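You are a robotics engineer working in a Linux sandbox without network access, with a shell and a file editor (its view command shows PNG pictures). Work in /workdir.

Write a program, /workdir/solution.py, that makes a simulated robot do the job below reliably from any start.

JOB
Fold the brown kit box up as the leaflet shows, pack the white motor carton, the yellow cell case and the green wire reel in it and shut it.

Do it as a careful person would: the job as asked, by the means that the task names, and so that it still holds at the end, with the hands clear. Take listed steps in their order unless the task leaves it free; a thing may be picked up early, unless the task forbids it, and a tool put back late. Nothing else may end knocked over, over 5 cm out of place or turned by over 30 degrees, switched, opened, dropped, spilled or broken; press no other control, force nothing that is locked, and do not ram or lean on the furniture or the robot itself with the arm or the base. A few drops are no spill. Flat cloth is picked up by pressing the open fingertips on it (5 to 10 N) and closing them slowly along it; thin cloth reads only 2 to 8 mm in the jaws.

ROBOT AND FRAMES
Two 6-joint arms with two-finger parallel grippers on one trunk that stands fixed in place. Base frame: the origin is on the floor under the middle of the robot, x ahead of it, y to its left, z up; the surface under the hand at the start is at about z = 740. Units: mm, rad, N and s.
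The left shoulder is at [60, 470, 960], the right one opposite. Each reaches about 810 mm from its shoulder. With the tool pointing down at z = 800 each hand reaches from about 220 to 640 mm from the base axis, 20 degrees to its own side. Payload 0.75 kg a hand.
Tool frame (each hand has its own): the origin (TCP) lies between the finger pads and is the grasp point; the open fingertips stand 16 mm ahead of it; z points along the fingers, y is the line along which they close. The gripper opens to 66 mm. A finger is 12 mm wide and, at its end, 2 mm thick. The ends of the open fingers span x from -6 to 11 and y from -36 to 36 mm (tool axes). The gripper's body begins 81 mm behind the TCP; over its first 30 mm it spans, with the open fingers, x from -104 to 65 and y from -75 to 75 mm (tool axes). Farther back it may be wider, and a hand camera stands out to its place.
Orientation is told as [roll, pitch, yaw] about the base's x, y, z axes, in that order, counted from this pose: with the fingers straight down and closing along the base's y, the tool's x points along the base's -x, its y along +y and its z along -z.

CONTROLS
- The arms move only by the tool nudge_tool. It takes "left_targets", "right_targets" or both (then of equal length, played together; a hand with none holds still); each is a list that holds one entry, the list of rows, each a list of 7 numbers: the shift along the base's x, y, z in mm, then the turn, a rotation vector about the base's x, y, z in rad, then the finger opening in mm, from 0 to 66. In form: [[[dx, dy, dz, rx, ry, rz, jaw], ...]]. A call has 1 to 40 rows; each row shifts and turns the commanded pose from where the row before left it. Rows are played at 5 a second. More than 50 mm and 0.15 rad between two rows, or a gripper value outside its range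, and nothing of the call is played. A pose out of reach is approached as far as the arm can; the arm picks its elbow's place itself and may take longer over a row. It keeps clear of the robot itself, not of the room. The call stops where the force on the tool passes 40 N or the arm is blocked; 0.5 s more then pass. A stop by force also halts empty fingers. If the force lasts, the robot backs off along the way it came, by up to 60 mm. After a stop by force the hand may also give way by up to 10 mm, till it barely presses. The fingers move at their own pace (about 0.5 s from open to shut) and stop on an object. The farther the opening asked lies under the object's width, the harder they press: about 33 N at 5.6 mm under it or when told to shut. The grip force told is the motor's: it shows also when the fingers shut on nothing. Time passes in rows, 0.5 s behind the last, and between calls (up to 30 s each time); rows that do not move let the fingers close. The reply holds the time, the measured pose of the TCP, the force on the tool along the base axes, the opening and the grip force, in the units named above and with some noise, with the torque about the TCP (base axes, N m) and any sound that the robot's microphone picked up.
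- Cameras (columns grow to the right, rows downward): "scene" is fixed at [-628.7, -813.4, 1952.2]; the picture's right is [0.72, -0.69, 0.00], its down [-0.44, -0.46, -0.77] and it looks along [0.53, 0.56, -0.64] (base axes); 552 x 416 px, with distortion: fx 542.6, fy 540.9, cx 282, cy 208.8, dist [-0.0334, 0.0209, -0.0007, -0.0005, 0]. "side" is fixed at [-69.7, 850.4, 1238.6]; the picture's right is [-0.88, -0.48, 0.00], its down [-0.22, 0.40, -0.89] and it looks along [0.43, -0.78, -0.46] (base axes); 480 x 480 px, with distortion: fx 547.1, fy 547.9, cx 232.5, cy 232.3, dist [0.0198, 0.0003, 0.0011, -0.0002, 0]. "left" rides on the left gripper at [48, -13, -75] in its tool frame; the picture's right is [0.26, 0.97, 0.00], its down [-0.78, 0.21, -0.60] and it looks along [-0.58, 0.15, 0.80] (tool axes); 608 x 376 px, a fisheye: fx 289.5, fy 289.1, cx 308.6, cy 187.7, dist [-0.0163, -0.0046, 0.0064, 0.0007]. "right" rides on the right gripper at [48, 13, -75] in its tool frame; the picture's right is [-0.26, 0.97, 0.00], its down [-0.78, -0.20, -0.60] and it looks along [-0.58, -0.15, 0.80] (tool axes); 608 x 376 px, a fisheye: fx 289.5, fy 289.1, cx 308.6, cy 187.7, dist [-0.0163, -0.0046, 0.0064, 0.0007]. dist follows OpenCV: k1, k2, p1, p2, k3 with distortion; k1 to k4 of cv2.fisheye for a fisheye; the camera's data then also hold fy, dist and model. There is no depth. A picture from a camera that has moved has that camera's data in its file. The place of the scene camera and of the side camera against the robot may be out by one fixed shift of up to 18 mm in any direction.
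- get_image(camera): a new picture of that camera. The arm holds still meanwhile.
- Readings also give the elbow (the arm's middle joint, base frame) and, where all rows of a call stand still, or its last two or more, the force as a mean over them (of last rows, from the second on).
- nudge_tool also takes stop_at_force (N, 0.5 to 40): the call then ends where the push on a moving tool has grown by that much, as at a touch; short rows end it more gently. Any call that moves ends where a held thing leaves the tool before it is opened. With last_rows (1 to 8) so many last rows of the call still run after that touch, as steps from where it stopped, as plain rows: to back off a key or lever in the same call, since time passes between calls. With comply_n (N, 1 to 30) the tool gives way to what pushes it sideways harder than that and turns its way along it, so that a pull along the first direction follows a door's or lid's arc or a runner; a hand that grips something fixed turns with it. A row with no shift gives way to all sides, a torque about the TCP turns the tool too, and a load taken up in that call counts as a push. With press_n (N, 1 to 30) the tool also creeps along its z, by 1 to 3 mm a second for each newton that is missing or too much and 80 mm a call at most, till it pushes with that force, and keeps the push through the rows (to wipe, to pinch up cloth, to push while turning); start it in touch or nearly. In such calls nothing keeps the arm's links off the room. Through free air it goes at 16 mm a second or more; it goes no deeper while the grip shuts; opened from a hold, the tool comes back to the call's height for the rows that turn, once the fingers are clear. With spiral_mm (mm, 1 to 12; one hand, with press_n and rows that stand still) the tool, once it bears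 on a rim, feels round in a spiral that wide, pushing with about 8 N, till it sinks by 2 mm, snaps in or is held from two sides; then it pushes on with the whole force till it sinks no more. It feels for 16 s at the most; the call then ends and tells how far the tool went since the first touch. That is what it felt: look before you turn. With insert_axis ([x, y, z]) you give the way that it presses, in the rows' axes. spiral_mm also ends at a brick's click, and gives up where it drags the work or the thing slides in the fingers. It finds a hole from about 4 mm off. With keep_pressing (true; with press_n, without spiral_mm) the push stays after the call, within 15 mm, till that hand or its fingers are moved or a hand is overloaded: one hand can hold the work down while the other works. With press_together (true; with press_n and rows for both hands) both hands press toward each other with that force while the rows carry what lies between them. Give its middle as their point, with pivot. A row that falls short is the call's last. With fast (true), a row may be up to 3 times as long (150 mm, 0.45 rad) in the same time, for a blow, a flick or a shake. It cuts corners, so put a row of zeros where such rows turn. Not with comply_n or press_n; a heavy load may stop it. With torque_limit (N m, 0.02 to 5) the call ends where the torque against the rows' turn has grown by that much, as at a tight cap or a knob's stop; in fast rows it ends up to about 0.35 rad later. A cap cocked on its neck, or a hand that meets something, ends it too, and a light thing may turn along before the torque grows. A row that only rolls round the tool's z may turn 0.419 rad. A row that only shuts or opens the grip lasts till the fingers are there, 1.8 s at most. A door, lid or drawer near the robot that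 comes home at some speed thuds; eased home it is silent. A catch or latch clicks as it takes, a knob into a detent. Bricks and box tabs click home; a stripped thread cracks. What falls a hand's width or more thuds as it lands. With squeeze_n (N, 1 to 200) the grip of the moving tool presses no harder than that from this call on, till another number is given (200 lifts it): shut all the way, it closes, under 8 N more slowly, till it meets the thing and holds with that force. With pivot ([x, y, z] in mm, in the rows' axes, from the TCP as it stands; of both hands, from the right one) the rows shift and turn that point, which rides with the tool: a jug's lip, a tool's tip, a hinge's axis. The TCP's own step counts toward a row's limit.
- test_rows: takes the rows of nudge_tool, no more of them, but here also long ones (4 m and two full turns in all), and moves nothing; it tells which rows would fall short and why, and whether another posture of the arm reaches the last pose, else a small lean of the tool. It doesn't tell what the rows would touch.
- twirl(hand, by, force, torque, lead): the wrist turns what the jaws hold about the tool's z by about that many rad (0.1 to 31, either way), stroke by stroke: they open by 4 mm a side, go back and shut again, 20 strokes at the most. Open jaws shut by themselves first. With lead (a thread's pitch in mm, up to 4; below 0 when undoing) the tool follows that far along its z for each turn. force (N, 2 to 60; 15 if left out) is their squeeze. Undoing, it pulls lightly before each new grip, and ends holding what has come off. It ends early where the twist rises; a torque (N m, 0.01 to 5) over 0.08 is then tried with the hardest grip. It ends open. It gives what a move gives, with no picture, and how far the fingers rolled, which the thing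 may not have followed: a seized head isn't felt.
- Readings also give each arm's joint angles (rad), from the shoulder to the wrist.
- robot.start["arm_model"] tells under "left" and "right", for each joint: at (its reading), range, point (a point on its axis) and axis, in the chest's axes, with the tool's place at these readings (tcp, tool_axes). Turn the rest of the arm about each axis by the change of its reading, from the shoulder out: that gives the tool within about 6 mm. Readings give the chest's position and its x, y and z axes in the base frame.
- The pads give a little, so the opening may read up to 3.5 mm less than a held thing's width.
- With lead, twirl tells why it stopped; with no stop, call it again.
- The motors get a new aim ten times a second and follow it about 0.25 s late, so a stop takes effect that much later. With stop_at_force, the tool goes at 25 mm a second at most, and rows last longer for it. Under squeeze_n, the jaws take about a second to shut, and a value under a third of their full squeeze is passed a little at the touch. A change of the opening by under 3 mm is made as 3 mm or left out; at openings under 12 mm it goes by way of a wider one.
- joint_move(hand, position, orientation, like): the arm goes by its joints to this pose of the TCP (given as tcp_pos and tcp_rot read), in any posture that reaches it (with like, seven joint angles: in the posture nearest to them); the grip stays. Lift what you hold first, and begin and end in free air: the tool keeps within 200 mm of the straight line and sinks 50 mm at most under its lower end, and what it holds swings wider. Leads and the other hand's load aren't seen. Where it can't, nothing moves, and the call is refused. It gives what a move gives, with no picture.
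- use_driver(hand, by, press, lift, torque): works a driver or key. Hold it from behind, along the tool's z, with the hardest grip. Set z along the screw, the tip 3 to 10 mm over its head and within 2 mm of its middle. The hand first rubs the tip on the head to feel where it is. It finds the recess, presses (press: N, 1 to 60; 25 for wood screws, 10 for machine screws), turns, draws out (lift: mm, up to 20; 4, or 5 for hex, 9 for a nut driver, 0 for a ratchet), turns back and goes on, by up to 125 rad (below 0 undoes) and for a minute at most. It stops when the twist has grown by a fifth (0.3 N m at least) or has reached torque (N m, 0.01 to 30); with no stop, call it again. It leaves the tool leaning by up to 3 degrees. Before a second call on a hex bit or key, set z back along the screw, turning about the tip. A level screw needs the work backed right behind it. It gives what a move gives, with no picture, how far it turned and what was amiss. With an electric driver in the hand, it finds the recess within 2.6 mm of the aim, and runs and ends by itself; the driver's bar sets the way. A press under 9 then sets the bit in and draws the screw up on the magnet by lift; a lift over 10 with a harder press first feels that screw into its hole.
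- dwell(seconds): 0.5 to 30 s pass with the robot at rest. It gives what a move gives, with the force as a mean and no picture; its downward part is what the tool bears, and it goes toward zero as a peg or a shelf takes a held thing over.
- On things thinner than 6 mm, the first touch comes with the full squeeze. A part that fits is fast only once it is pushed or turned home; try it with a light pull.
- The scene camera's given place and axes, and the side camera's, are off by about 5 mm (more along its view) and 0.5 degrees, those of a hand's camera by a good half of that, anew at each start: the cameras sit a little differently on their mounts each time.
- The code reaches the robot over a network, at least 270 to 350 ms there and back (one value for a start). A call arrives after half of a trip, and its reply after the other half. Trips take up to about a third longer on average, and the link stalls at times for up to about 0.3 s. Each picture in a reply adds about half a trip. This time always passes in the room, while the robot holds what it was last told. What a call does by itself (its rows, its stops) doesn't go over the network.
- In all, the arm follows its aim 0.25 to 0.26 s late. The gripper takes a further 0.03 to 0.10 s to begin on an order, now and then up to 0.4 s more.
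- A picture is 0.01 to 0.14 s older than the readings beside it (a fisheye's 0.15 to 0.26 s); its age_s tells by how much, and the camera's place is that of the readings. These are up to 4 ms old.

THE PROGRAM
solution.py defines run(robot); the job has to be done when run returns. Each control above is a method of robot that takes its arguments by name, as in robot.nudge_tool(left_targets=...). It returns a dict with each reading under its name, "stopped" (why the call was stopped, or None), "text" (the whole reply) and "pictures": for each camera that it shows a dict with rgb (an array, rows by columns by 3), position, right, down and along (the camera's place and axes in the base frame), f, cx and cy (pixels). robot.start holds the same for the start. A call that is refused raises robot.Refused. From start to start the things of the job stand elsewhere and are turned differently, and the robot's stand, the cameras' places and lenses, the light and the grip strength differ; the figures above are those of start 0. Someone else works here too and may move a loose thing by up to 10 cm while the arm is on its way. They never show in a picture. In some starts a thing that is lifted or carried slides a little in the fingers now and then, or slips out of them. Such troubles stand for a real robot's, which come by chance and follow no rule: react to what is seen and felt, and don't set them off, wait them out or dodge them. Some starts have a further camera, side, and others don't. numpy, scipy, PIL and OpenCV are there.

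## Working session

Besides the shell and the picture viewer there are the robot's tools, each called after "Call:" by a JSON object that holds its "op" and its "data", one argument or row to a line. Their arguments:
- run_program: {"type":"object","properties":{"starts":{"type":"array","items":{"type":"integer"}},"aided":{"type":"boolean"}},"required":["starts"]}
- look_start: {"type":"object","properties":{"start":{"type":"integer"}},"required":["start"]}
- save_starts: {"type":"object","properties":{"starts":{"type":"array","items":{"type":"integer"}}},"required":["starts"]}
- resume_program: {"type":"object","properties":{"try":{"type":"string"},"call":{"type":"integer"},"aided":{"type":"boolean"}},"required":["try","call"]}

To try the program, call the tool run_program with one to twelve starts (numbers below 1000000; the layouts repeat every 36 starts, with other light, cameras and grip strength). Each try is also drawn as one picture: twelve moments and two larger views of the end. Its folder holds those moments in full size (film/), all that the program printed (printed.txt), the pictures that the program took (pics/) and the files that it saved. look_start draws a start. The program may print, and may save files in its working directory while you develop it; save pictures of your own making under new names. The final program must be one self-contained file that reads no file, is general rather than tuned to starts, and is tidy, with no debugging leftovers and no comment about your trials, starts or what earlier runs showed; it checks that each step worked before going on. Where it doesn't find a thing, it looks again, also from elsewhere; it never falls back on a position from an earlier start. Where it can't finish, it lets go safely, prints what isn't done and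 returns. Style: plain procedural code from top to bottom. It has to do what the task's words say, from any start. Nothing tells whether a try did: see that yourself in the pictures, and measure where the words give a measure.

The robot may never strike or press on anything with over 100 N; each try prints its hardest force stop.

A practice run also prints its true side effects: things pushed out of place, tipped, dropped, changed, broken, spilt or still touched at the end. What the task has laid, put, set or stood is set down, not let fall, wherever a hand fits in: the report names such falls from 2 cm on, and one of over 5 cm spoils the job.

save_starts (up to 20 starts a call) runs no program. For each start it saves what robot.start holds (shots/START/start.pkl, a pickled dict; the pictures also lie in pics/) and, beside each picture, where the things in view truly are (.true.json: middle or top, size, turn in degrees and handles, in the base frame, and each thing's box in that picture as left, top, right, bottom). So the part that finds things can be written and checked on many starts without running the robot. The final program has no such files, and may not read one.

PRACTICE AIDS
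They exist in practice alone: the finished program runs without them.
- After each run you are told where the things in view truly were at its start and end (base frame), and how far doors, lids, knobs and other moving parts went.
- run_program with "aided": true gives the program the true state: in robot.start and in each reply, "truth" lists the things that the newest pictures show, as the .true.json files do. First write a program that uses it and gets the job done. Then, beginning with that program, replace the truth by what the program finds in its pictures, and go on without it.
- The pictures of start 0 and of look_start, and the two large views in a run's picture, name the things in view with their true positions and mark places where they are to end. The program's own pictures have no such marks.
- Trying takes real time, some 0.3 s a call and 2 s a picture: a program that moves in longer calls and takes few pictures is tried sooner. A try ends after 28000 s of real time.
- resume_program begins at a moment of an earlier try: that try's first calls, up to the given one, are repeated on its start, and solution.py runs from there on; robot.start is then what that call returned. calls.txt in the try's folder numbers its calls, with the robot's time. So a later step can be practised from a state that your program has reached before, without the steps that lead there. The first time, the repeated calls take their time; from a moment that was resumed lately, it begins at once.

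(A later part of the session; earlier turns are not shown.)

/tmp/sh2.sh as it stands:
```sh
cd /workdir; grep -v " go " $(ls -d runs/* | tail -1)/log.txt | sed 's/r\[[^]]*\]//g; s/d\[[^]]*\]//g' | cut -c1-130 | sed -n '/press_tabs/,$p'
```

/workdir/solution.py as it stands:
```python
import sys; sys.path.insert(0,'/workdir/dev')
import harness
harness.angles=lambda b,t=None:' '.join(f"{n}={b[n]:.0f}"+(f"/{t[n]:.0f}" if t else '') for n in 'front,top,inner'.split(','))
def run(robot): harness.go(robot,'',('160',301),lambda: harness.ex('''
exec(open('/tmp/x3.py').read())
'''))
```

Call:
{"op": "resume_program", "data": {
  "try": "160_start148",
  "call": 301,
  "aided": true
}}

```text
start 148: the program ran to its end; ended at 697 s after 68 calls; force stops 0; side effects: none; picture: runs/184_start148/film.png
truly, at the start (base frame, mm): brown kit box middle [450.0, 220.0, 741.0], turned 176.0 degrees; white motor carton middle [589.0, 501.0, 755.0], turned 64.0 degrees; brown kit box inside top [450.0, 218.0, 743.0], turned 176.0 degrees; yellow cell case middle [436.0, -302.0, 751.0], turned 157.0 degrees; green wire reel middle [413.0, 469.0, 754.0], turned 18.0 degrees; brown kit box right lid wing middle [332.0, -3.0, 741.0], turned to 0.0 degrees (shut 90.0, open 0.0); brown kit box right back ear middle [331.0, 112.0, 741.0], turned to 0.0 degrees (shut 90.0, open 0.0); brown kit box lid middle [433.0, -7.0, 741.0], turned to 0.0 degrees (shut 90.0, open 0.0); brown kit box right front ear middle [348.0, 345.0, 741.0], turned to -0.0 degrees (shut 90.0, open 0.0); brown kit box inner wall middle [462.0, 391.0, 741.0], turned to 0.0 degrees (shut 90.0, open 0.0); brown kit box wall top middle [460.0, 363.0, 741.0], turned to -0.0 degrees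 (shut 90.0, open 0.0); brown kit box back wall middle [441.0, 104.0, 741.0], turned to -0.0 degrees (shut 90.0, open 0.0); brown kit box lid flap middle [425.0, -113.0, 741.0], turned to 0.0 degrees (shut 90.0, open 0.0); brown kit box front wall middle [458.0, 336.0, 741.0], turned to -0.0 degrees (shut 90.0, open 0.0); brown kit box right side middle [339.0, 228.0, 741.0], turned to 0.0 degrees (shut 90.0, open 0.0); brown kit box left lid wing middle [534.0, -18.0, 741.0], turned to 0.0 degrees (shut 90.0, open 0.0)
truly, at the end (base frame, mm): brown kit box middle [451.0, 51.0, 741.0], turned -177.0 degrees; white motor carton middle [589.0, 501.0, 755.0], turned 64.0 degrees; brown kit box inside top [451.0, 50.0, 743.0], turned -177.0 degrees; yellow cell case middle [438.0, -385.0, 751.0], turned -179.0 degrees; green wire reel middle [406.0, 495.0, 754.0], turned 18.0 degrees; brown kit box wall top middle [444.0, 172.0, 784.0], turned to 40.1 degrees (shut 90.0, open 0.0); brown kit box inner wall middle [446.0, 148.0, 790.0], turned to 80.1 degrees (shut 90.0, open 0.0); brown kit box lid flap middle [470.0, -282.0, 742.0], turned to 0.2 degrees (shut 90.0, open 0.0); brown kit box right lid wing middle [363.0, -185.0, 742.0], turned to 0.1 degrees (shut 90.0, open 0.0); brown kit box front wall middle [445.0, 158.0, 761.0], turned to 52.3 degrees (shut 90.0, open 0.0); brown kit box lid middle [464.0, -176.0, 741.0], turned to 0.0 degrees (shut 90.0, open 0.0); brown kit box right front ear middle [390.0, 137.0, 765.0], turned to 88.5 degrees (shut 90.0, open 0.0); brown kit box left front ear middle [503.0, 143.0, 765.0], turned to 88.5 degrees (shut 90.0, open 0.0); brown kit box left lid wing middle [565.0, -173.0, 742.0], turned to 0.2 degrees (shut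 90.0, open 0.0); brown kit box right back ear middle [398.0, -41.0, 765.0], turned to 87.4 degrees (shut 90.0, open 0.0); brown kit box back wall middle [458.0, -65.0, 741.0], turned to -0.0 degrees (shut 90.0, open 0.0)
truly, parts that move: brown kit box right lid wing turns from 90 (shut) to 0 (open) degrees: 0 at the start, 0 to 0.1 on the way, 0.1 at the end; brown kit box right back ear turns from 90 (shut) to 0 (open) degrees: 0 at the start, 0 to 87.8 on the way, 87.4 at the end; brown kit box lid turns from 90 (shut) to 0 (open) degrees: 0 at the start, -0.6 to 0 on the way, 0 at the end; brown kit box right front ear turns from 90 (shut) to 0 (open) degrees: -0 at the start, -0 to 94 on the way, 88.5 at the end; brown kit box inner wall turns from 90 (shut) to 0 (open) degrees: 0 at the start, 0 to 139.6 on the way, 80.1 at the end; brown kit box wall top turns from 90 (shut) to 0 (open) degrees: -0 at the start, -0 to 71.8 on the way, 40.1 at the end; brown kit box back wall turns from 90 (shut) to 0 (open) degrees: -0 at the start, -1.6 to 0.2 on the way, -0 at the end; brown kit box lid flap turns from 90 (shut) to 0 (open) degrees: 0 at the start, 0 to 0.3 on the way, 0.2 at the end
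```

```bash
sh /tmp/sh2.sh
```

```text
(no output)
```

```bash
cd /workdir; for r in 183 184; do echo == $r; grep -v " go " runs/${r}_*/log.txt | sed 's/r\[[^]]*\]//g; s/d\[[^]]*\]//g' | cut -c1-130 | tail -n 17; done
```

```text
== 183
323 roll_front:1113 r [-1.4 24.2 80.5]   F[-0 -1 -5] g0.0  
325 roll_front:1121 l [-45.0 -85.9 24.6]   F[-0 1 12] g9.0  
329 roll_front:1124 l [-45.1 -86.5 24.0]   F[1 -2 12] g8.6 | r [66.0 -86.5 54.5]   F[2 3 19] g0.0  
331 roll_front:1124 l [-43.8 -88.0 15.6]   F[1 0 8] g9.2 | r [66.1 -86.8 52.9]   F[-1 3 27] g0.0  
333 roll_front:1124 l [-42.8 -87.5 14.5]   F[2 -1 8] g9.0 | r [67.3 -86.9 53.1]   F[-1 -4 29] g0.0  
335 roll_front:1124 l [-47.0 -88.3 19.3]   F[-1 2 -4] g15.0 | r [67.5 -86.7 52.5]   F[-1 -1 30] g0.0  
337 press_along:1046 l [-46.7 -88.9 66.0]   F[1 -1 -3] g0.0  
339 press_along:1049 l [-42.3 -83.8 50.5]   F[4 -4 14] g0.0  
341 press_along:1049 l [-42.1 -83.8 47.8]   F[-3 2 17] g0.0  
343 press_along:1049 l [-42.4 -83.5 47.8]   F[-1 1 24] g0.0  
345 press_along:1049 l [-42.5 -83.4 48.3]   F[3 -2 26] g0.0  
347 roll_front:1124 l [-44.1 -83.9 82.2]   F[1 -1 -5] g0.0 | r [65.0 -85.9 80.8]   F[-2 -4 -5] g0.0  
349 roll_front:1131 l [-44.8 -87.6 87.9]   F[-9 9 -2] g50.4  
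351 roll_front:1132 r [64.9 -85.4 140.5]   F[-2 -1 -4] g0.0  
359 LOOK ('front',) [439.1 46.3 182.7] err [-0.8 -0.9 -0.2] front=91/90 top=95/94 inner=84/86
   T end [439.1 46.3 182.7] 90 94 86 90 90
wall 71 t 662.7
== 184
331 pinch_wall:1040 l [-47.4 -86.8 11.1]   F[-8 8 -2] g11.4  
334 roll_front:1121 l [-44.6 -90.4 12.9]   F[-5 5 -5] g8.6  
338 roll_front:1124 l [-45.9 -90.9 14.5]   F[-4 3 -5] g8.6 | r [66.6 -88.9 52.6]   F[3 7 18] g0.0  
340 roll_front:1124 l [-46.7 -92.0 11.1]   F[2 -3 8] g8.6 | r [65.7 -89.7 51.6]   F[-1 -2 25] g0.0  
342 roll_front:1124 l [-46.6 -92.2 11.1]   F[1 -2 6] g8.8 | r [65.8 -89.7 51.6]   F[-2 -2 29] g0.0  
344 roll_front:1124 l [-47.9 -90.3 18.0]   F[-1 0 -5] g15.2 | r [64.7 -89.1 51.6]   F[-2 -1 30] g0.0  
346 press_along:1046 l [-46.3 -93.5 65.7]   F[-3 3 -3] g0.0  
348 press_along:1049 l [-44.5 -89.5 53.4]   F[4 -4 15] g0.1  
350 press_along:1049 l [-44.8 -89.8 53.4]   F[7 -7 19] g0.2  
352 press_along:1049 l [-43.8 -89.2 52.3]   F[9 -8 24] g0.0  
354 press_along:1049 l [-44.9 -89.2 52.6]   F[13 -11 29] g0.5  
356 roll_front:1124 l [-46.0 -90.1 78.6]   F[0 -1 -5] g0.0 | r [65.6 -89.7 79.8]   F[1 2 -4] g0.0  
358 roll_front:1131 l [-46.0 -87.6 85.0]   F[1 -0 -4] g50.3  
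360 roll_front:1132 r [65.9 -91.2 142.8]   F[-1 1 -4] g0.0  
368 LOOK ('front',) [451.0 51.3 183.3] err [-2.0 -3.5 -0.7] front=49/52 top=64/40 inner=54/80
   T end [451.0 51.3 183.3] 52 40 80 88 88
wall 81 t 693.9
```

```bash
cd /workdir; cp final.py solution.py; cp final.py cand_185.py; mkdir -p dev/src_cand185; cp src/p*.py dev/src_cand185/; python -m pyflakes solution.py 2>/dev/null; python -c "import ast;ast.parse(open('solution.py').read())"; diff good_158.py solution.py
```

```text
1043c1043,1054
< def press_tabs(y):
---
> def press_along(inside):
>     """The left hand leaves the front wall's sides and adds its push on the wall's top until the tabs click."""
>     rising = (18, 20), (22, 20), (35, 20), (50, 20), (62, 20), *[(62, 0)] * 3
>     follow({'left': [astride(inside, z, 0, 0, jaw=jaw) for z, jaw in rising]})
>     inside = 2 * inside - 89 - fingertips('left')[1]
>     for keys in (((58, 0), (56, 4), (54, 8), (53, 12)), *[((52, force - 2), (52, force)) for force in (17, 22, 26)]):
>         follow({'left': [astride(inside, z, 0, 0, 0, force) for z, force in keys]})
>         if 'click' in LINK['heard'] or fingertips('left')[2] < 45:
>             break
> 
> 
> def press_tabs(y, most):
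1047a1059,1061
>     def is_stuck():
>         return 'click' not in LINK['heard'] and fingertips('right')[2] > 46
> 
1054,1055c1068,1069
<         for force in (24, 28, 31, 33):
<             if 'click' not in LINK['heard'] and fingertips('right')[2] > 46:
---
>         for force, pull in ((24, 10), (28, 10), (28, 10), (most, 10), (28, 18)):
>             if is_stuck():
1057c1071
<                         'left': [astride(8.4, 17, 0, 10, 0, 10, 0)]})
---
>                         'left': [astride(8.4, 17, 0, 10, 0, pull, 0)]})
1059c1073,1075
<         follow({'left': [astride(8.4, 17, 0, 10, 0, 0, jaw) for jaw in (0, 12, 12, 15, 15)], 'right': [ridge(52, 24)]})
---
>         inside, force = fingertips('left')[1] + 91.5, 26 if is_stuck() else 24
>         follow({'left': [astride(8.4, 17, 0, 10, 0, 0, jaw) for jaw in (0, 12, 12, 15, 15)],
>                 'right': [ridge(52, force)]})
1062a1079,1080
>         if is_stuck():
>             press_along(inside)
1065,1066c1083,1087
<     follow({'right': [ridge(*key) for key in ((53, 12), (55, 4), (60,), (68,), (78,))],
<             'left': [astride(8.4, 19, 0, 10, jaw=15)]})
---
>     leaving, left = ((53, 12), (55, 4), (60, 0), (68, 0), (78, 0)), [astride(8.4, 19, 0, 10, jaw=15)]
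>     if fingertips('left')[2] > 35:
>         home = home or 'click' in LINK['heard']
>         left = [astride(fingertips('left')[1] + 91.5, z + 2, 0, 0, 0, force / 2) for z, force in leaving]
>     follow({'right': [ridge(*key) for key in leaving], 'left': left})
1101,1102c1122,1125
<     for y in fingertips('left')[1] + np.array([1.3, -2.2, -5.5, 4.5]):
<         if press_tabs(y) or 'click' in LINK['heard'] and press_tabs(y):
---
>     middle, leaving = fingertips('left')[1], ((20, 30), (20, 50), (40, 50), (65, 50), (85, 50))
>     for offset, most in ((1.3, 31), (0.3, 28), (-2.2, 31), (3, 28)):
>         home = press_tabs(middle + offset, most)
>         if home:
1103a1127,1129
>         if fingertips('left')[2] > 35:
>             leaving = leaving[-1:]
>         if home or len(leaving) == 1:
1105,1106c1131
<     follow({'left': [astride(8.4, z, 0, 10, jaw=jaw) for z, jaw in ((20, 30), (20, 50), (40, 50), (65, 50), (85, 50))]},
<            squeeze_n=200)
---
>     follow({'left': [astride(8.4, z, 0, 10, jaw=jaw) for z, jaw in leaving]}, squeeze_n=200)
```

Call:
{"op": "run_program", "data": {
  "starts": [150,151,152,153,154,155,156,157,158,159,160,161]
}}

```text
start 150: the program ran to its end; ended at 1628 s after 843 calls; force stops 1, the hardest at 40 N; side effects: none; picture: runs/185_start150/film.png
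truly, at the start (base frame, mm): brown kit box middle [385.0, 111.0, 741.0], turned 150.0 degrees; white motor carton middle [320.0, 371.0, 755.0], turned -158.0 degrees; brown kit box inside top [384.0, 109.0, 743.0], turned 150.0 degrees; yellow cell case middle [301.0, -320.0, 751.0], turned -92.0 degrees; green wire reel middle [443.0, 452.0, 754.0], turned -102.0 degrees; brown kit box back wall middle [327.0, 10.0, 741.0], turned to -0.0 degrees (shut 90.0, open 0.0); brown kit box lid middle [271.0, -86.0, 741.0], turned to -0.0 degrees (shut 90.0, open 0.0); brown kit box right back ear middle [231.0, 66.0, 741.0], turned to 0.0 degrees (shut 90.0, open 0.0); brown kit box right front ear middle [348.0, 268.0, 741.0], turned to -0.0 degrees (shut 90.0, open 0.0); brown kit box right lid wing middle [182.0, -38.0, 741.0], turned to 0.0 degrees (shut 90.0, open 0.0); brown kit box inner wall middle [471.0, 259.0, 741.0], turned to 0.0 degrees (shut 90.0, open 0.0); brown kit box wall top middle [457.0, 236.0, 741.0], turned to -0.0 degrees (shut 90.0, open 0.0); brown kit box left back ear middle [423.0, -45.0, 741.0], turned to 0.0 degrees (shut 90.0, open 0.0); brown kit box left lid wing middle [357.0, -139.0, 741.0], turned to 0.0 degrees (shut 90.0, open 0.0); brown kit box front wall middle [443.0, 212.0, 741.0], turned to -0.0 degrees (shut 90.0, open 0.0); brown kit box right side middle [289.0, 167.0, 741.0], turned to 0.0 degrees (shut 90.0, open 0.0)
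truly, at the end (base frame, mm): brown kit box middle [463.0, 11.0, 741.0], turned 91.0 degrees; white motor carton middle [478.0, 45.0, 758.0], turned 1.0 degrees; brown kit box inside top [462.0, 11.0, 743.0], turned 91.0 degrees; yellow cell case middle [479.0, -21.0, 754.0], turned 1.0 degrees; green wire reel middle [411.0, 11.0, 757.0], turned -100.0 degrees; brown kit box right side middle [461.0, 98.0, 766.0], turned to 90.4 degrees (shut 90.0, open 0.0); brown kit box right lid wing middle [459.0, 94.0, 768.0], turned to 87.9 degrees (shut 90.0, open 0.0); brown kit box left side middle [465.0, -75.0, 766.0], turned to 91.3 degrees (shut 90.0, open 0.0); brown kit box left lid wing middle [463.0, -71.0, 768.0], turned to 88.1 degrees (shut 90.0, open 0.0); brown kit box right back ear middle [374.0, 68.0, 766.0], turned to 89.7 degrees (shut 90.0, open 0.0); brown kit box left back ear middle [376.0, -49.0, 765.0], turned to 89.7 degrees (shut 90.0, open 0.0); brown kit box right front ear middle [550.0, 70.0, 766.0], turned to 89.6 degrees (shut 90.0, open 0.0); brown kit box lid middle [459.0, 11.0, 787.0], turned to 91.9 degrees (shut 90.0, open 0.0); brown kit box left front ear middle [553.0, -43.0, 765.0], turned to 89.6 degrees (shut 90.0, open 0.0); brown kit box back wall middle [372.0, 9.0, 766.0], turned to 90.2 degrees (shut 90.0, open 0.0); brown kit box wall top middle [552.0, 13.0, 791.0], turned to 87.7 degrees (shut 90.0, open 0.0)
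truly, parts that move: brown kit box back wall turns from 90 (shut) to 0 (open) degrees: -0 at the start, -2.2 to 90.5 on the way, 90.2 at the end; brown kit box lid turns from 90 (shut) to 0 (open) degrees: -0 at the start, -1.1 to 91.9 on the way, 91.9 at the end; brown kit box right back ear turns from 90 (shut) to 0 (open) degrees: 0 at the start, -74.7 to 154.5 on the way, 89.7 at the end; brown kit box right front ear turns from 90 (shut) to 0 (open) degrees: -0 at the start, -74.8 to 154.2 on the way, 89.6 at the end; brown kit box right lid wing turns from 90 (shut) to 0 (open) degrees: 0 at the start, 0 to 129.3 on the way, 87.9 at the end; brown kit box inner wall turns from 90 (shut) to 0 (open) degrees: 0 at the start, 0 to 139.1 on the way, 91.4 at the end; brown kit box wall top turns from 90 (shut) to 0 (open) degrees: -0 at the start, -0.1 to 90 on the way, 87.7 at the end; brown kit box left back ear turns from 90 (shut) to 0 (open) degrees: 0 at the start, -74.7 to 155.9 on the way, 89.7 at the end
moving the motor carton aside: the motor carton is not in the fingers
folding the side- panel: stopped in row 26 (right hand): the force on the tool passed its limit at 40 N (the readings are from after the stop); the commanded pose is now the measured one
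folding the side- panel: the side- panel slipped from the fingers
folding the side- panel: the side- panel slipped from the fingers
folding the side- panel: the side- panel slipped from the fingers
The box is folded, packed and shut.

start 151: the program ran to its end; ended at 1385 s after 737 calls; force stops 0; side effects: none; picture: runs/185_start151/film.png
truly, at the start (base frame, mm): brown kit box middle [472.0, 63.0, 741.0], turned 149.0 degrees; white motor carton middle [691.0, 275.0, 755.0], turned -141.0 degrees; brown kit box inside top [471.0, 62.0, 743.0], turned 149.0 degrees; yellow cell case middle [391.0, -355.0, 751.0], turned 157.0 degrees; green wire reel middle [371.0, 304.0, 754.0], turned -40.0 degrees; brown kit box lid middle [355.0, -132.0, 741.0], turned to 0.0 degrees (shut 90.0, open 0.0); brown kit box right lid wing middle [267.0, -82.0, 741.0], turned to 0.0 degrees (shut 90.0, open 0.0); brown kit box back wall middle [412.0, -36.0, 741.0], turned to -0.0 degrees (shut 90.0, open 0.0); brown kit box right back ear middle [317.0, 21.0, 741.0], turned to 0.0 degrees (shut 90.0, open 0.0); brown kit box lid flap middle [300.0, -223.0, 741.0], turned to 0.0 degrees (shut 90.0, open 0.0); brown kit box left lid wing middle [440.0, -186.0, 741.0], turned to 0.0 degrees (shut 90.0, open 0.0); brown kit box left back ear middle [508.0, -93.0, 741.0], turned to 0.0 degrees (shut 90.0, open 0.0); brown kit box right front ear middle [438.0, 221.0, 741.0], turned to -0.0 degrees (shut 90.0, open 0.0); brown kit box right side middle [377.0, 121.0, 741.0], turned to 0.0 degrees (shut 90.0, open 0.0); brown kit box front wall middle [532.0, 163.0, 741.0], turned to -0.0 degrees (shut 90.0, open 0.0); brown kit box wall top middle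 [546.0, 187.0, 741.0], turned to -0.0 degrees (shut 90.0, open 0.0)
truly, at the end (base frame, mm): brown kit box middle [462.0, 13.0, 741.0], turned 90.0 degrees; white motor carton middle [478.0, 46.0, 758.0], turned 180.0 degrees; brown kit box inside top [460.0, 13.0, 743.0], turned 90.0 degrees; yellow cell case middle [482.0, -20.0, 754.0], turned -1.0 degrees; green wire reel middle [409.0, 13.0, 757.0], turned -25.0 degrees; brown kit box right side middle [462.0, 100.0, 766.0], turned to 89.4 degrees (shut 90.0, open 0.0); brown kit box right lid wing middle [460.0, 96.0, 768.0], turned to 87.8 degrees (shut 90.0, open 0.0); brown kit box left side middle [462.0, -73.0, 766.0], turned to 91.3 degrees (shut 90.0, open 0.0); brown kit box left lid wing middle [460.0, -69.0, 768.0], turned to 88.1 degrees (shut 90.0, open 0.0); brown kit box right back ear middle [374.0, 73.0, 766.0], turned to 89.8 degrees (shut 90.0, open 0.0); brown kit box left back ear middle [374.0, -45.0, 765.0], turned to 89.8 degrees (shut 90.0, open 0.0); brown kit box right front ear middle [551.0, 71.0, 766.0], turned to 89.6 degrees (shut 90.0, open 0.0); brown kit box lid middle [457.0, 13.0, 787.0], turned to 91.9 degrees (shut 90.0, open 0.0); brown kit box left front ear middle [550.0, -44.0, 765.0], turned to 89.6 degrees (shut 90.0, open 0.0); brown kit box back wall middle [371.0, 14.0, 766.0], turned to 90.3 degrees (shut 90.0, open 0.0); brown kit box wall top middle [551.0, 13.0, 791.0], turned to 85.2 degrees (shut 90.0, open 0.0)
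truly, parts that move: brown kit box lid turns from 90 (shut) to 0 (open) degrees: 0 at the start, -1.2 to 91.9 on the way, 91.9 at the end; brown kit box right lid wing turns from 90 (shut) to 0 (open) degrees: 0 at the start, 0 to 129.4 on the way, 87.8 at the end; brown kit box back wall turns from 90 (shut) to 0 (open) degrees: -0 at the start, -1.8 to 90.5 on the way, 90.3 at the end; brown kit box right back ear turns from 90 (shut) to 0 (open) degrees: 0 at the start, -73.2 to 154.3 on the way, 89.8 at the end; brown kit box lid flap turns from 90 (shut) to 0 (open) degrees: 0 at the start, 0 to 163.4 on the way, 95.5 at the end; brown kit box left lid wing turns from 90 (shut) to 0 (open) degrees: 0 at the start, 0 to 128.3 on the way, 88.1 at the end; brown kit box left back ear turns from 90 (shut) to 0 (open) degrees: 0 at the start, -75.9 to 155.1 on the way, 89.8 at the end; brown kit box right front ear turns from 90 (shut) to 0 (open) degrees: -0 at the start, -73.3 to 154.8 on the way, 89.6 at the end
folding the side+ panel: the side+ panel slipped from the fingers
The box is folded, packed and shut.

start 152: the program ran to its end; ended at 1167 s after 590 calls; force stops 0; side effects: none; picture: runs/185_start152/film.png
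truly, at the start (base frame, mm): brown kit box middle [441.0, 72.0, 741.0], turned 174.0 degrees; white motor carton middle [570.0, 294.0, 755.0], turned 59.0 degrees; brown kit box inside top [441.0, 70.0, 743.0], turned 174.0 degrees; yellow cell case middle [561.0, -455.0, 751.0], turned -21.0 degrees; green wire reel middle [534.0, 426.0, 754.0], turned -53.0 degrees; brown kit box right back ear middle [319.0, -32.0, 741.0], turned to 0.0 degrees (shut 90.0, open 0.0); brown kit box right lid wing middle [317.0, -147.0, 741.0], turned to 0.0 degrees (shut 90.0, open 0.0); brown kit box back wall middle [429.0, -44.0, 741.0], turned to -0.0 degrees (shut 90.0, open 0.0); brown kit box lid middle [418.0, -154.0, 741.0], turned to 0.0 degrees (shut 90.0, open 0.0); brown kit box right side middle [330.0, 83.0, 741.0], turned to 0.0 degrees (shut 90.0, open 0.0); brown kit box right front ear middle [343.0, 200.0, 741.0], turned to -0.0 degrees (shut 90.0, open 0.0); brown kit box lid flap middle [407.0, -260.0, 741.0], turned to 0.0 degrees (shut 90.0, open 0.0); brown kit box left back ear middle [540.0, -55.0, 741.0], turned to 0.0 degrees (shut 90.0, open 0.0); brown kit box left lid wing middle [518.0, -168.0, 741.0], turned to 0.0 degrees (shut 90.0, open 0.0); brown kit box wall top middle [456.0, 215.0, 741.0], turned to -0.0 degrees (shut 90.0, open 0.0); brown kit box front wall middle [453.0, 188.0, 741.0], turned to -0.0 degrees (shut 90.0, open 0.0)
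truly, at the end (base frame, mm): brown kit box middle [436.0, -22.0, 741.0], turned 113.0 degrees; white motor carton middle [437.0, 370.0, 755.0], turned 0.0 degrees; brown kit box inside top [434.0, -23.0, 743.0], turned 113.0 degrees; yellow cell case middle [561.0, -455.0, 751.0], turned -21.0 degrees; green wire reel middle [534.0, 426.0, 754.0], turned -53.0 degrees; brown kit box left lid wing middle [313.0, -185.0, 849.0], turned to 0.1 degrees (shut 90.0, open 0.0); brown kit box lid flap middle [231.0, -110.0, 939.0], turned to 28.9 degrees (shut 90.0, open 0.0); brown kit box lid middle [274.0, -91.0, 846.0], turned to 17.2 degrees (shut 90.0, open 0.0); brown kit box left back ear middle [377.0, -111.0, 765.0], turned to 88.4 degrees (shut 90.0, open 0.0); brown kit box left side middle [470.0, -101.0, 766.0], turned to 91.3 degrees (shut 90.0, open 0.0); brown kit box back wall middle [334.0, -66.0, 757.0], turned to 40.3 degrees (shut 90.0, open 0.0); brown kit box right side middle [401.0, 57.0, 766.0], turned to 90.9 degrees (shut 90.0, open 0.0); brown kit box right lid wing middle [252.0, -5.0, 859.0], turned to 72.5 degrees (shut 90.0, open 0.0); brown kit box right front ear middle [494.0, 65.0, 766.0], turned to 89.6 degrees (shut 90.0, open 0.0); brown kit box left front ear middle [539.0, -39.0, 765.0], turned to 89.6 degrees (shut 90.0, open 0.0); brown kit box wall top middle [517.0, 13.0, 791.0], turned to 85.8 degrees (shut 90.0, open 0.0)
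truly, parts that move: brown kit box right back ear turns from 90 (shut) to 0 (open) degrees: 0 at the start, -74.4 to 154.4 on the way, 87.5 at the end; brown kit box right lid wing turns from 90 (shut) to 0 (open) degrees: 0 at the start, 0 to 128.4 on the way, 72.5 at the end; brown kit box back wall turns from 90 (shut) to 0 (open) degrees: -0 at the start, -2.2 to 45.4 on the way, 40.3 at the end; brown kit box lid turns from 90 (shut) to 0 (open) degrees: 0 at the start, -1.1 to 40 on the way, 17.2 at the end; brown kit box right side turns from 90 (shut) to 0 (open) degrees: 0 at the start, 0 to 159.7 on the way, 90.9 at the end; brown kit box right front ear turns from 90 (shut) to 0 (open) degrees: -0 at the start, -74.4 to 154.4 on the way, 89.6 at the end; brown kit box lid flap turns from 90 (shut) to 0 (open) degrees: 0 at the start, 0 to 79.1 on the way, 28.9 at the end; brown kit box left back ear turns from 90 (shut) to 0 (open) degrees: 0 at the start, -73.2 to 155.4 on the way, 88.4 at the end
Not done: folding the flap did not work.

start 153: the program ran to its end; ended at 1241 s after 677 calls; force stops 0; side effects: none; picture: runs/185_start153/film.png
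truly, at the start (base frame, mm): brown kit box middle [359.0, 115.0, 741.0], turned -153.0 degrees; white motor carton middle [347.0, 408.0, 755.0], turned 122.0 degrees; brown kit box inside top [360.0, 113.0, 743.0], turned -153.0 degrees; yellow cell case middle [433.0, -281.0, 751.0], turned 0.0 degrees; green wire reel middle [508.0, 380.0, 754.0], turned 45.0 degrees; brown kit box left front ear middle [405.0, 270.0, 741.0], turned to -0.0 degrees (shut 90.0, open 0.0); brown kit box inner wall middle [281.0, 268.0, 741.0], turned to 0.0 degrees (shut 90.0, open 0.0); brown kit box right back ear middle [312.0, -38.0, 741.0], turned to 0.0 degrees (shut 90.0, open 0.0); brown kit box wall top middle [294.0, 244.0, 741.0], turned to -0.0 degrees (shut 90.0, open 0.0); brown kit box right side middle [260.0, 65.0, 741.0], turned to 0.0 degrees (shut 90.0, open 0.0); brown kit box front wall middle [306.0, 219.0, 741.0], turned to -0.0 degrees (shut 90.0, open 0.0); brown kit box back wall middle [412.0, 11.0, 741.0], turned to -0.0 degrees (shut 90.0, open 0.0); brown kit box right lid wing middle [373.0, -136.0, 741.0], turned to 0.0 degrees (shut 90.0, open 0.0); brown kit box left side middle [458.0, 165.0, 741.0], turned to 0.0 degrees (shut 90.0, open 0.0); brown kit box lid middle [462.0, -88.0, 741.0], turned to 0.0 degrees (shut 90.0, open 0.0); brown kit box right front ear middle [207.0, 169.0, 741.0], turned to -0.0 degrees (shut 90.0, open 0.0)
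truly, at the end (base frame, mm): brown kit box middle [465.0, 20.0, 741.0], turned 90.0 degrees; white motor carton middle [486.0, 51.0, 758.0], turned 0.0 degrees; brown kit box inside top [464.0, 20.0, 743.0], turned 90.0 degrees; yellow cell case middle [482.0, -11.0, 754.0], turned 180.0 degrees; green wire reel middle [414.0, 18.0, 757.0], turned 60.0 degrees; brown kit box right lid wing middle [463.0, 103.0, 769.0], turned to 88.1 degrees (shut 90.0, open 0.0); brown kit box right side middle [465.0, 106.0, 766.0], turned to 91.2 degrees (shut 90.0, open 0.0); brown kit box left lid wing middle [463.0, -62.0, 769.0], turned to 88.1 degrees (shut 90.0, open 0.0); brown kit box left side middle [466.0, -66.0, 766.0], turned to 91.3 degrees (shut 90.0, open 0.0); brown kit box right back ear middle [377.0, 78.0, 765.0], turned to 89.6 degrees (shut 90.0, open 0.0); brown kit box left back ear middle [377.0, -39.0, 765.0], turned to 89.6 degrees (shut 90.0, open 0.0); box leaflet middle [678.0, 175.0, 873.0], turned -88.0 degrees; brown kit box lid middle [460.0, 20.0, 788.0], turned to 91.8 degrees (shut 90.0, open 0.0); brown kit box right front ear middle [553.0, 77.0, 765.0], turned to 89.6 degrees (shut 90.0, open 0.0); brown kit box left front ear middle [554.0, -36.0, 765.0], turned to 89.6 degrees (shut 90.0, open 0.0); brown kit box back wall middle [374.0, 20.0, 766.0], turned to 90.0 degrees (shut 90.0, open 0.0)
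truly, parts that move: brown kit box left front ear turns from 90 (shut) to 0 (open) degrees: -0 at the start, -75.3 to 155.8 on the way, 89.6 at the end; brown kit box inner wall turns from 90 (shut) to 0 (open) degrees: 0 at the start, 0 to 136.6 on the way, 89.1 at the end; brown kit box right back ear turns from 90 (shut) to 0 (open) degrees: 0 at the start, -74.1 to 153.9 on the way, 89.6 at the end; brown kit box wall top turns from 90 (shut) to 0 (open) degrees: -0 at the start, -0.1 to 94.8 on the way, 90 at the end; brown kit box right side turns from 90 (shut) to 0 (open) degrees: 0 at the start, 0 to 159.6 on the way, 91.2 at the end; brown kit box front wall turns from 90 (shut) to 0 (open) degrees: -0 at the start, -5.2 to 90.7 on the way, 89.4 at the end; brown kit box back wall turns from 90 (shut) to 0 (open) degrees: -0 at the start, -2.3 to 90.5 on the way, 90 at the end; brown kit box right lid wing turns from 90 (shut) to 0 (open) degrees: 0 at the start, 0 to 129.2 on the way, 88.1 at the end
packing the motor carton: the motor carton is not in the fingers
The box is folded, packed and shut.

start 154: the program ran to its end; ended at 1275 s after 659 calls; force stops 0; side effects: none; picture: runs/185_start154/film.png
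truly, at the start (base frame, mm): brown kit box middle [461.0, 8.0, 741.0], turned 154.0 degrees; white motor carton middle [537.0, 289.0, 755.0], turned 47.0 degrees; brown kit box inside top [460.0, 7.0, 743.0], turned 154.0 degrees; yellow cell case middle [412.0, -428.0, 751.0], turned 173.0 degrees; green wire reel middle [292.0, 293.0, 754.0], turned -179.0 degrees; brown kit box right back ear middle [310.0, -46.0, 741.0], turned to 0.0 degrees (shut 90.0, open 0.0); brown kit box back wall middle [409.0, -96.0, 741.0], turned to -0.0 degrees (shut 90.0, open 0.0); brown kit box right lid wing middle [268.0, -153.0, 741.0], turned to 0.0 degrees (shut 90.0, open 0.0); brown kit box lid middle [360.0, -195.0, 741.0], turned to 0.0 degrees (shut 90.0, open 0.0); brown kit box right side middle [361.0, 58.0, 741.0], turned to 0.0 degrees (shut 90.0, open 0.0); brown kit box right front ear middle [414.0, 163.0, 741.0], turned to -0.0 degrees (shut 90.0, open 0.0); brown kit box left back ear middle [509.0, -145.0, 741.0], turned to 0.0 degrees (shut 90.0, open 0.0); brown kit box left lid wing middle [449.0, -243.0, 741.0], turned to 0.0 degrees (shut 90.0, open 0.0); brown kit box lid flap middle [313.0, -291.0, 741.0], turned to 0.0 degrees (shut 90.0, open 0.0); brown kit box left side middle [561.0, -41.0, 741.0], turned to 0.0 degrees (shut 90.0, open 0.0); brown kit box front wall middle [513.0, 112.0, 741.0], turned to -0.0 degrees (shut 90.0, open 0.0)
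truly, at the end (base frame, mm): brown kit box middle [473.0, 13.0, 741.0], turned 90.0 degrees; white motor carton middle [490.0, 44.0, 758.0], turned 0.0 degrees; brown kit box inside top [471.0, 13.0, 743.0], turned 90.0 degrees; yellow cell case middle [491.0, -20.0, 754.0], turned 0.0 degrees; green wire reel middle [420.0, 10.0, 757.0], turned -134.0 degrees; brown kit box right lid wing middle [470.0, 95.0, 769.0], turned to 88.0 degrees (shut 90.0, open 0.0); brown kit box right side middle [473.0, 99.0, 766.0], turned to 90.7 degrees (shut 90.0, open 0.0); brown kit box left lid wing middle [470.0, -70.0, 769.0], turned to 88.1 degrees (shut 90.0, open 0.0); brown kit box left side middle [473.0, -73.0, 766.0], turned to 91.2 degrees (shut 90.0, open 0.0); brown kit box right back ear middle [384.0, 71.0, 766.0], turned to 89.6 degrees (shut 90.0, open 0.0); brown kit box left back ear middle [384.0, -46.0, 765.0], turned to 89.6 degrees (shut 90.0, open 0.0); brown kit box lid middle [467.0, 13.0, 788.0], turned to 92.1 degrees (shut 90.0, open 0.0); brown kit box right front ear middle [561.0, 70.0, 766.0], turned to 89.6 degrees (shut 90.0, open 0.0); brown kit box left front ear middle [561.0, -44.0, 765.0], turned to 89.6 degrees (shut 90.0, open 0.0); brown kit box back wall middle [381.0, 13.0, 766.0], turned to 89.6 degrees (shut 90.0, open 0.0); brown kit box wall top middle [561.0, 13.0, 791.0], turned to 88.5 degrees (shut 90.0, open 0.0)
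truly, parts that move: brown kit box right back ear turns from 90 (shut) to 0 (open) degrees: 0 at the start, -74.3 to 154.4 on the way, 89.6 at the end; brown kit box back wall turns from 90 (shut) to 0 (open) degrees: -0 at the start, -2.3 to 90.5 on the way, 89.6 at the end; brown kit box right lid wing turns from 90 (shut) to 0 (open) degrees: 0 at the start, 0 to 129 on the way, 88 at the end; brown kit box lid turns from 90 (shut) to 0 (open) degrees: 0 at the start, -1.2 to 92.2 on the way, 92.1 at the end; brown kit box right side turns from 90 (shut) to 0 (open) degrees: 0 at the start, 0 to 159.6 on the way, 90.7 at the end; brown kit box right front ear turns from 90 (shut) to 0 (open) degrees: -0 at the start, -74.3 to 154.1 on the way, 89.6 at the end; brown kit box left back ear turns from 90 (shut) to 0 (open) degrees: 0 at the start, -73.8 to 156.2 on the way, 89.6 at the end; brown kit box left lid wing turns from 90 (shut) to 0 (open) degrees: 0 at the start, 0 to 127.9 on the way, 88.1 at the end
The box is folded, packed and shut.

start 155: the program ran to its end; ended at 1217 s after 655 calls; force stops 0; side effects: none; picture: runs/185_start155/film.png
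truly, at the start (base frame, mm): brown kit box middle [456.0, 160.0, 741.0], turned 179.0 degrees; white motor carton middle [634.0, 448.0, 755.0], turned -137.0 degrees; brown kit box inside top [456.0, 159.0, 743.0], turned 179.0 degrees; yellow cell case middle [437.0, -359.0, 751.0], turned -99.0 degrees; green wire reel middle [502.0, 500.0, 754.0], turned -91.0 degrees; brown kit box right back ear middle [343.0, 46.0, 741.0], turned to 0.0 degrees (shut 90.0, open 0.0); brown kit box right lid wing middle [351.0, -69.0, 741.0], turned to 0.0 degrees (shut 90.0, open 0.0); brown kit box back wall middle [454.0, 44.0, 741.0], turned to -0.0 degrees (shut 90.0, open 0.0); brown kit box right side middle [345.0, 162.0, 741.0], turned to 0.0 degrees (shut 90.0, open 0.0); brown kit box lid middle [452.0, -67.0, 741.0], turned to 0.0 degrees (shut 90.0, open 0.0); brown kit box inner wall middle [458.0, 332.0, 741.0], turned to 0.0 degrees (shut 90.0, open 0.0); brown kit box right front ear middle [347.0, 279.0, 741.0], turned to -0.0 degrees (shut 90.0, open 0.0); brown kit box wall top middle [458.0, 304.0, 741.0], turned to -0.0 degrees (shut 90.0, open 0.0); brown kit box front wall middle [458.0, 276.0, 741.0], turned to -0.0 degrees (shut 90.0, open 0.0); brown kit box lid flap middle [451.0, -173.0, 741.0], turned to 0.0 degrees (shut 90.0, open 0.0); brown kit box left front ear middle [569.0, 276.0, 741.0], turned to -0.0 degrees (shut 90.0, open 0.0)
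truly, at the end (base frame, mm): brown kit box middle [454.0, 18.0, 741.0], turned 91.0 degrees; white motor carton middle [470.0, 52.0, 758.0], turned 1.0 degrees; brown kit box inside top [452.0, 18.0, 743.0], turned 91.0 degrees; yellow cell case middle [470.0, -15.0, 754.0], turned 1.0 degrees; green wire reel middle [399.0, 18.0, 757.0], turned -89.0 degrees; brown kit box right side middle [452.0, 104.0, 766.0], turned to 90.4 degrees (shut 90.0, open 0.0); brown kit box right lid wing middle [450.0, 100.0, 768.0], turned to 87.9 degrees (shut 90.0, open 0.0); brown kit box left lid wing middle [454.0, -65.0, 769.0], turned to 88.1 degrees (shut 90.0, open 0.0); brown kit box left side middle [456.0, -68.0, 766.0], turned to 91.3 degrees (shut 90.0, open 0.0); brown kit box right back ear middle [364.0, 75.0, 766.0], turned to 89.6 degrees (shut 90.0, open 0.0); brown kit box left back ear middle [367.0, -43.0, 765.0], turned to 89.6 degrees (shut 90.0, open 0.0); brown kit box right front ear middle [541.0, 77.0, 766.0], turned to 89.6 degrees (shut 90.0, open 0.0); brown kit box lid middle [449.0, 18.0, 788.0], turned to 91.8 degrees (shut 90.0, open 0.0); brown kit box left front ear middle [544.0, -37.0, 765.0], turned to 89.6 degrees (shut 90.0, open 0.0); brown kit box back wall middle [363.0, 16.0, 766.0], turned to 90.0 degrees (shut 90.0, open 0.0); brown kit box wall top middle [543.0, 19.0, 791.0], turned to 87.5 degrees (shut 90.0, open 0.0)
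truly, parts that move: brown kit box right back ear turns from 90 (shut) to 0 (open) degrees: 0 at the start, -73.4 to 154.3 on the way, 89.6 at the end; brown kit box right lid wing turns from 90 (shut) to 0 (open) degrees: 0 at the start, 0 to 129.4 on the way, 87.9 at the end; brown kit box back wall turns from 90 (shut) to 0 (open) degrees: -0 at the start, -2.5 to 90.5 on the way, 90 at the end; brown kit box right side turns from 90 (shut) to 0 (open) degrees: 0 at the start, 0 to 159.4 on the way, 90.4 at the end; brown kit box lid turns from 90 (shut) to 0 (open) degrees: 0 at the start, -1.2 to 91.9 on the way, 91.8 at the end; brown kit box inner wall turns from 90 (shut) to 0 (open) degrees: 0 at the start, 0 to 139.6 on the way, 91.7 at the end; brown kit box right front ear turns from 90 (shut) to 0 (open) degrees: -0 at the start, -73.4 to 154.7 on the way, 89.6 at the end; brown kit box wall top turns from 90 (shut) to 0 (open) degrees: -0 at the start, -0.1 to 90.7 on the way, 87.5 at the end
folding the side- panel: the robot has eased off
The box is folded, packed and shut.

start 156: the program ran to its end; ended at 1262 s after 680 calls; force stops 2, the hardest at 44 N; side effects: none; picture: runs/185_start156/film.png
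truly, at the start (base frame, mm): brown kit box middle [484.0, 14.0, 741.0], turned 177.0 degrees; white motor carton middle [549.0, 336.0, 755.0], turned 42.0 degrees; brown kit box inside top [484.0, 13.0, 743.0], turned 177.0 degrees; yellow cell case middle [427.0, -407.0, 751.0], turned 103.0 degrees; green wire reel middle [350.0, 328.0, 754.0], turned -59.0 degrees; brown kit box right back ear middle [368.0, -95.0, 741.0], turned to 0.0 degrees (shut 90.0, open 0.0); brown kit box right lid wing middle [371.0, -210.0, 741.0], turned to 0.0 degrees (shut 90.0, open 0.0); brown kit box right side middle [373.0, 20.0, 741.0], turned to 0.0 degrees (shut 90.0, open 0.0); brown kit box back wall middle [478.0, -102.0, 741.0], turned to -0.0 degrees (shut 90.0, open 0.0); brown kit box right front ear middle [380.0, 138.0, 741.0], turned to -0.0 degrees (shut 90.0, open 0.0); brown kit box inner wall middle [493.0, 186.0, 741.0], turned to 0.0 degrees (shut 90.0, open 0.0); brown kit box wall top middle [492.0, 158.0, 741.0], turned to -0.0 degrees (shut 90.0, open 0.0); brown kit box lid middle [472.0, -212.0, 741.0], turned to 0.0 degrees (shut 90.0, open 0.0); brown kit box front wall middle [491.0, 131.0, 741.0], turned to -0.0 degrees (shut 90.0, open 0.0); brown kit box left back ear middle [589.0, -107.0, 741.0], turned to 0.0 degrees (shut 90.0, open 0.0); brown kit box lid flap middle [467.0, -319.0, 741.0], turned to 0.0 degrees (shut 90.0, open 0.0)
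truly, at the end (base frame, mm): brown kit box middle [460.0, 14.0, 741.0], turned 90.0 degrees; white motor carton middle [478.0, 47.0, 758.0], turned -179.0 degrees; brown kit box inside top [459.0, 14.0, 743.0], turned 90.0 degrees; yellow cell case middle [477.0, -18.0, 754.0], turned -179.0 degrees; green wire reel middle [406.0, 14.0, 757.0], turned -53.0 degrees; brown kit box right lid wing middle [457.0, 97.0, 769.0], turned to 88.0 degrees (shut 90.0, open 0.0); brown kit box right side middle [460.0, 101.0, 766.0], turned to 90.7 degrees (shut 90.0, open 0.0); brown kit box left lid wing middle [458.0, -68.0, 769.0], turned to 88.1 degrees (shut 90.0, open 0.0); brown kit box left side middle [461.0, -72.0, 766.0], turned to 91.3 degrees (shut 90.0, open 0.0); brown kit box right back ear middle [372.0, 73.0, 766.0], turned to 89.6 degrees (shut 90.0, open 0.0); brown kit box left back ear middle [372.0, -45.0, 765.0], turned to 89.6 degrees (shut 90.0, open 0.0); brown kit box lid middle [455.0, 14.0, 788.0], turned to 91.7 degrees (shut 90.0, open 0.0); brown kit box right front ear middle [548.0, 72.0, 766.0], turned to 89.6 degrees (shut 90.0, open 0.0); brown kit box left front ear middle [549.0, -42.0, 765.0], turned to 89.6 degrees (shut 90.0, open 0.0); brown kit box back wall middle [369.0, 14.0, 766.0], turned to 90.0 degrees (shut 90.0, open 0.0); brown kit box wall top middle [549.0, 15.0, 791.0], turned to 90.3 degrees (shut 90.0, open 0.0)
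truly, parts that move: brown kit box right back ear turns from 90 (shut) to 0 (open) degrees: 0 at the start, -74.2 to 154.4 on the way, 89.6 at the end; brown kit box right lid wing turns from 90 (shut) to 0 (open) degrees: 0 at the start, 0 to 129.6 on the way, 88 at the end; brown kit box right side turns from 90 (shut) to 0 (open) degrees: 0 at the start, 0 to 159.6 on the way, 90.7 at the end; brown kit box back wall turns from 90 (shut) to 0 (open) degrees: -0 at the start, -2.3 to 90.5 on the way, 90 at the end; brown kit box right front ear turns from 90 (shut) to 0 (open) degrees: -0 at the start, -74.2 to 154.5 on the way, 89.6 at the end; brown kit box inner wall turns from 90 (shut) to 0 (open) degrees: 0 at the start, 0 to 139.6 on the way, 88.9 at the end; brown kit box wall top turns from 90 (shut) to 0 (open) degrees: -0 at the start, -0 to 95 on the way, 90.3 at the end; brown kit box lid turns from 90 (shut) to 0 (open) degrees: 0 at the start, -1.2 to 91.8 on the way, 91.7 at the end
moving the wire reel aside: stopped in row 6 (left hand): the force on the tool passed its limit at 44 N (the readings are from after the stop); the commanded pose is now the measured one
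folding the side- panel: stopped in row 26 (right hand): the force on the tool passed its limit at 40 N (the readings are from after the stop); the commanded pose is now the measured one
The box is folded, packed and shut.

start 157: the program ran to its end; ended at 1550 s after 850 calls; force stops 2, the hardest at 40 N; side effects: none; picture: runs/185_start157/film.png
truly, at the start (base frame, mm): brown kit box middle [424.0, -4.0, 741.0], turned 173.0 degrees; white motor carton middle [397.0, 407.0, 755.0], turned -170.0 degrees; brown kit box inside top [424.0, -6.0, 743.0], turned 173.0 degrees; yellow cell case middle [402.0, -403.0, 751.0], turned 171.0 degrees; green wire reel middle [285.0, 299.0, 754.0], turned -109.0 degrees; brown kit box right back ear middle [299.0, -104.0, 741.0], turned to 0.0 degrees (shut 90.0, open 0.0); brown kit box back wall middle [409.0, -119.0, 741.0], turned to -0.0 degrees (shut 90.0, open 0.0); brown kit box right side middle [314.0, 10.0, 741.0], turned to 0.0 degrees (shut 90.0, open 0.0); brown kit box right lid wing middle [294.0, -220.0, 741.0], turned to 0.0 degrees (shut 90.0, open 0.0); brown kit box lid middle [395.0, -230.0, 741.0], turned to 0.0 degrees (shut 90.0, open 0.0); brown kit box left back ear middle [519.0, -133.0, 741.0], turned to 0.0 degrees (shut 90.0, open 0.0); brown kit box right front ear middle [330.0, 127.0, 741.0], turned to -0.0 degrees (shut 90.0, open 0.0); brown kit box inner wall middle [447.0, 166.0, 741.0], turned to 0.0 degrees (shut 90.0, open 0.0); brown kit box left lid wing middle [495.0, -246.0, 741.0], turned to 0.0 degrees (shut 90.0, open 0.0); brown kit box left side middle [535.0, -19.0, 741.0], turned to 0.0 degrees (shut 90.0, open 0.0); brown kit box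 wall top middle [443.0, 139.0, 741.0], turned to -0.0 degrees (shut 90.0, open 0.0)
truly, at the end (base frame, mm): brown kit box middle [457.0, 23.0, 741.0], turned 92.0 degrees; white motor carton middle [474.0, 55.0, 758.0], turned 2.0 degrees; brown kit box inside top [456.0, 23.0, 743.0], turned 92.0 degrees; yellow cell case middle [473.0, -8.0, 754.0], turned 1.0 degrees; green wire reel middle [405.0, 23.0, 757.0], turned -77.0 degrees; brown kit box right side middle [455.0, 109.0, 766.0], turned to 91.1 degrees (shut 90.0, open 0.0); brown kit box right lid wing middle [453.0, 105.0, 768.0], turned to 88.0 degrees (shut 90.0, open 0.0); brown kit box left side middle [460.0, -63.0, 766.0], turned to 91.2 degrees (shut 90.0, open 0.0); brown kit box left lid wing middle [457.0, -60.0, 768.0], turned to 88.1 degrees (shut 90.0, open 0.0); brown kit box right back ear middle [367.0, 79.0, 765.0], turned to 89.7 degrees (shut 90.0, open 0.0); brown kit box left back ear middle [371.0, -38.0, 765.0], turned to 89.7 degrees (shut 90.0, open 0.0); brown kit box right front ear middle [544.0, 82.0, 765.0], turned to 89.6 degrees (shut 90.0, open 0.0); brown kit box lid middle [452.0, 23.0, 787.0], turned to 91.8 degrees (shut 90.0, open 0.0); brown kit box left front ear middle [547.0, -31.0, 765.0], turned to 89.6 degrees (shut 90.0, open 0.0); brown kit box back wall middle [366.0, 20.0, 766.0], turned to 90.2 degrees (shut 90.0, open 0.0); brown kit box wall top middle [546.0, 25.0, 791.0], turned to 89.8 degrees (shut 90.0, open 0.0)
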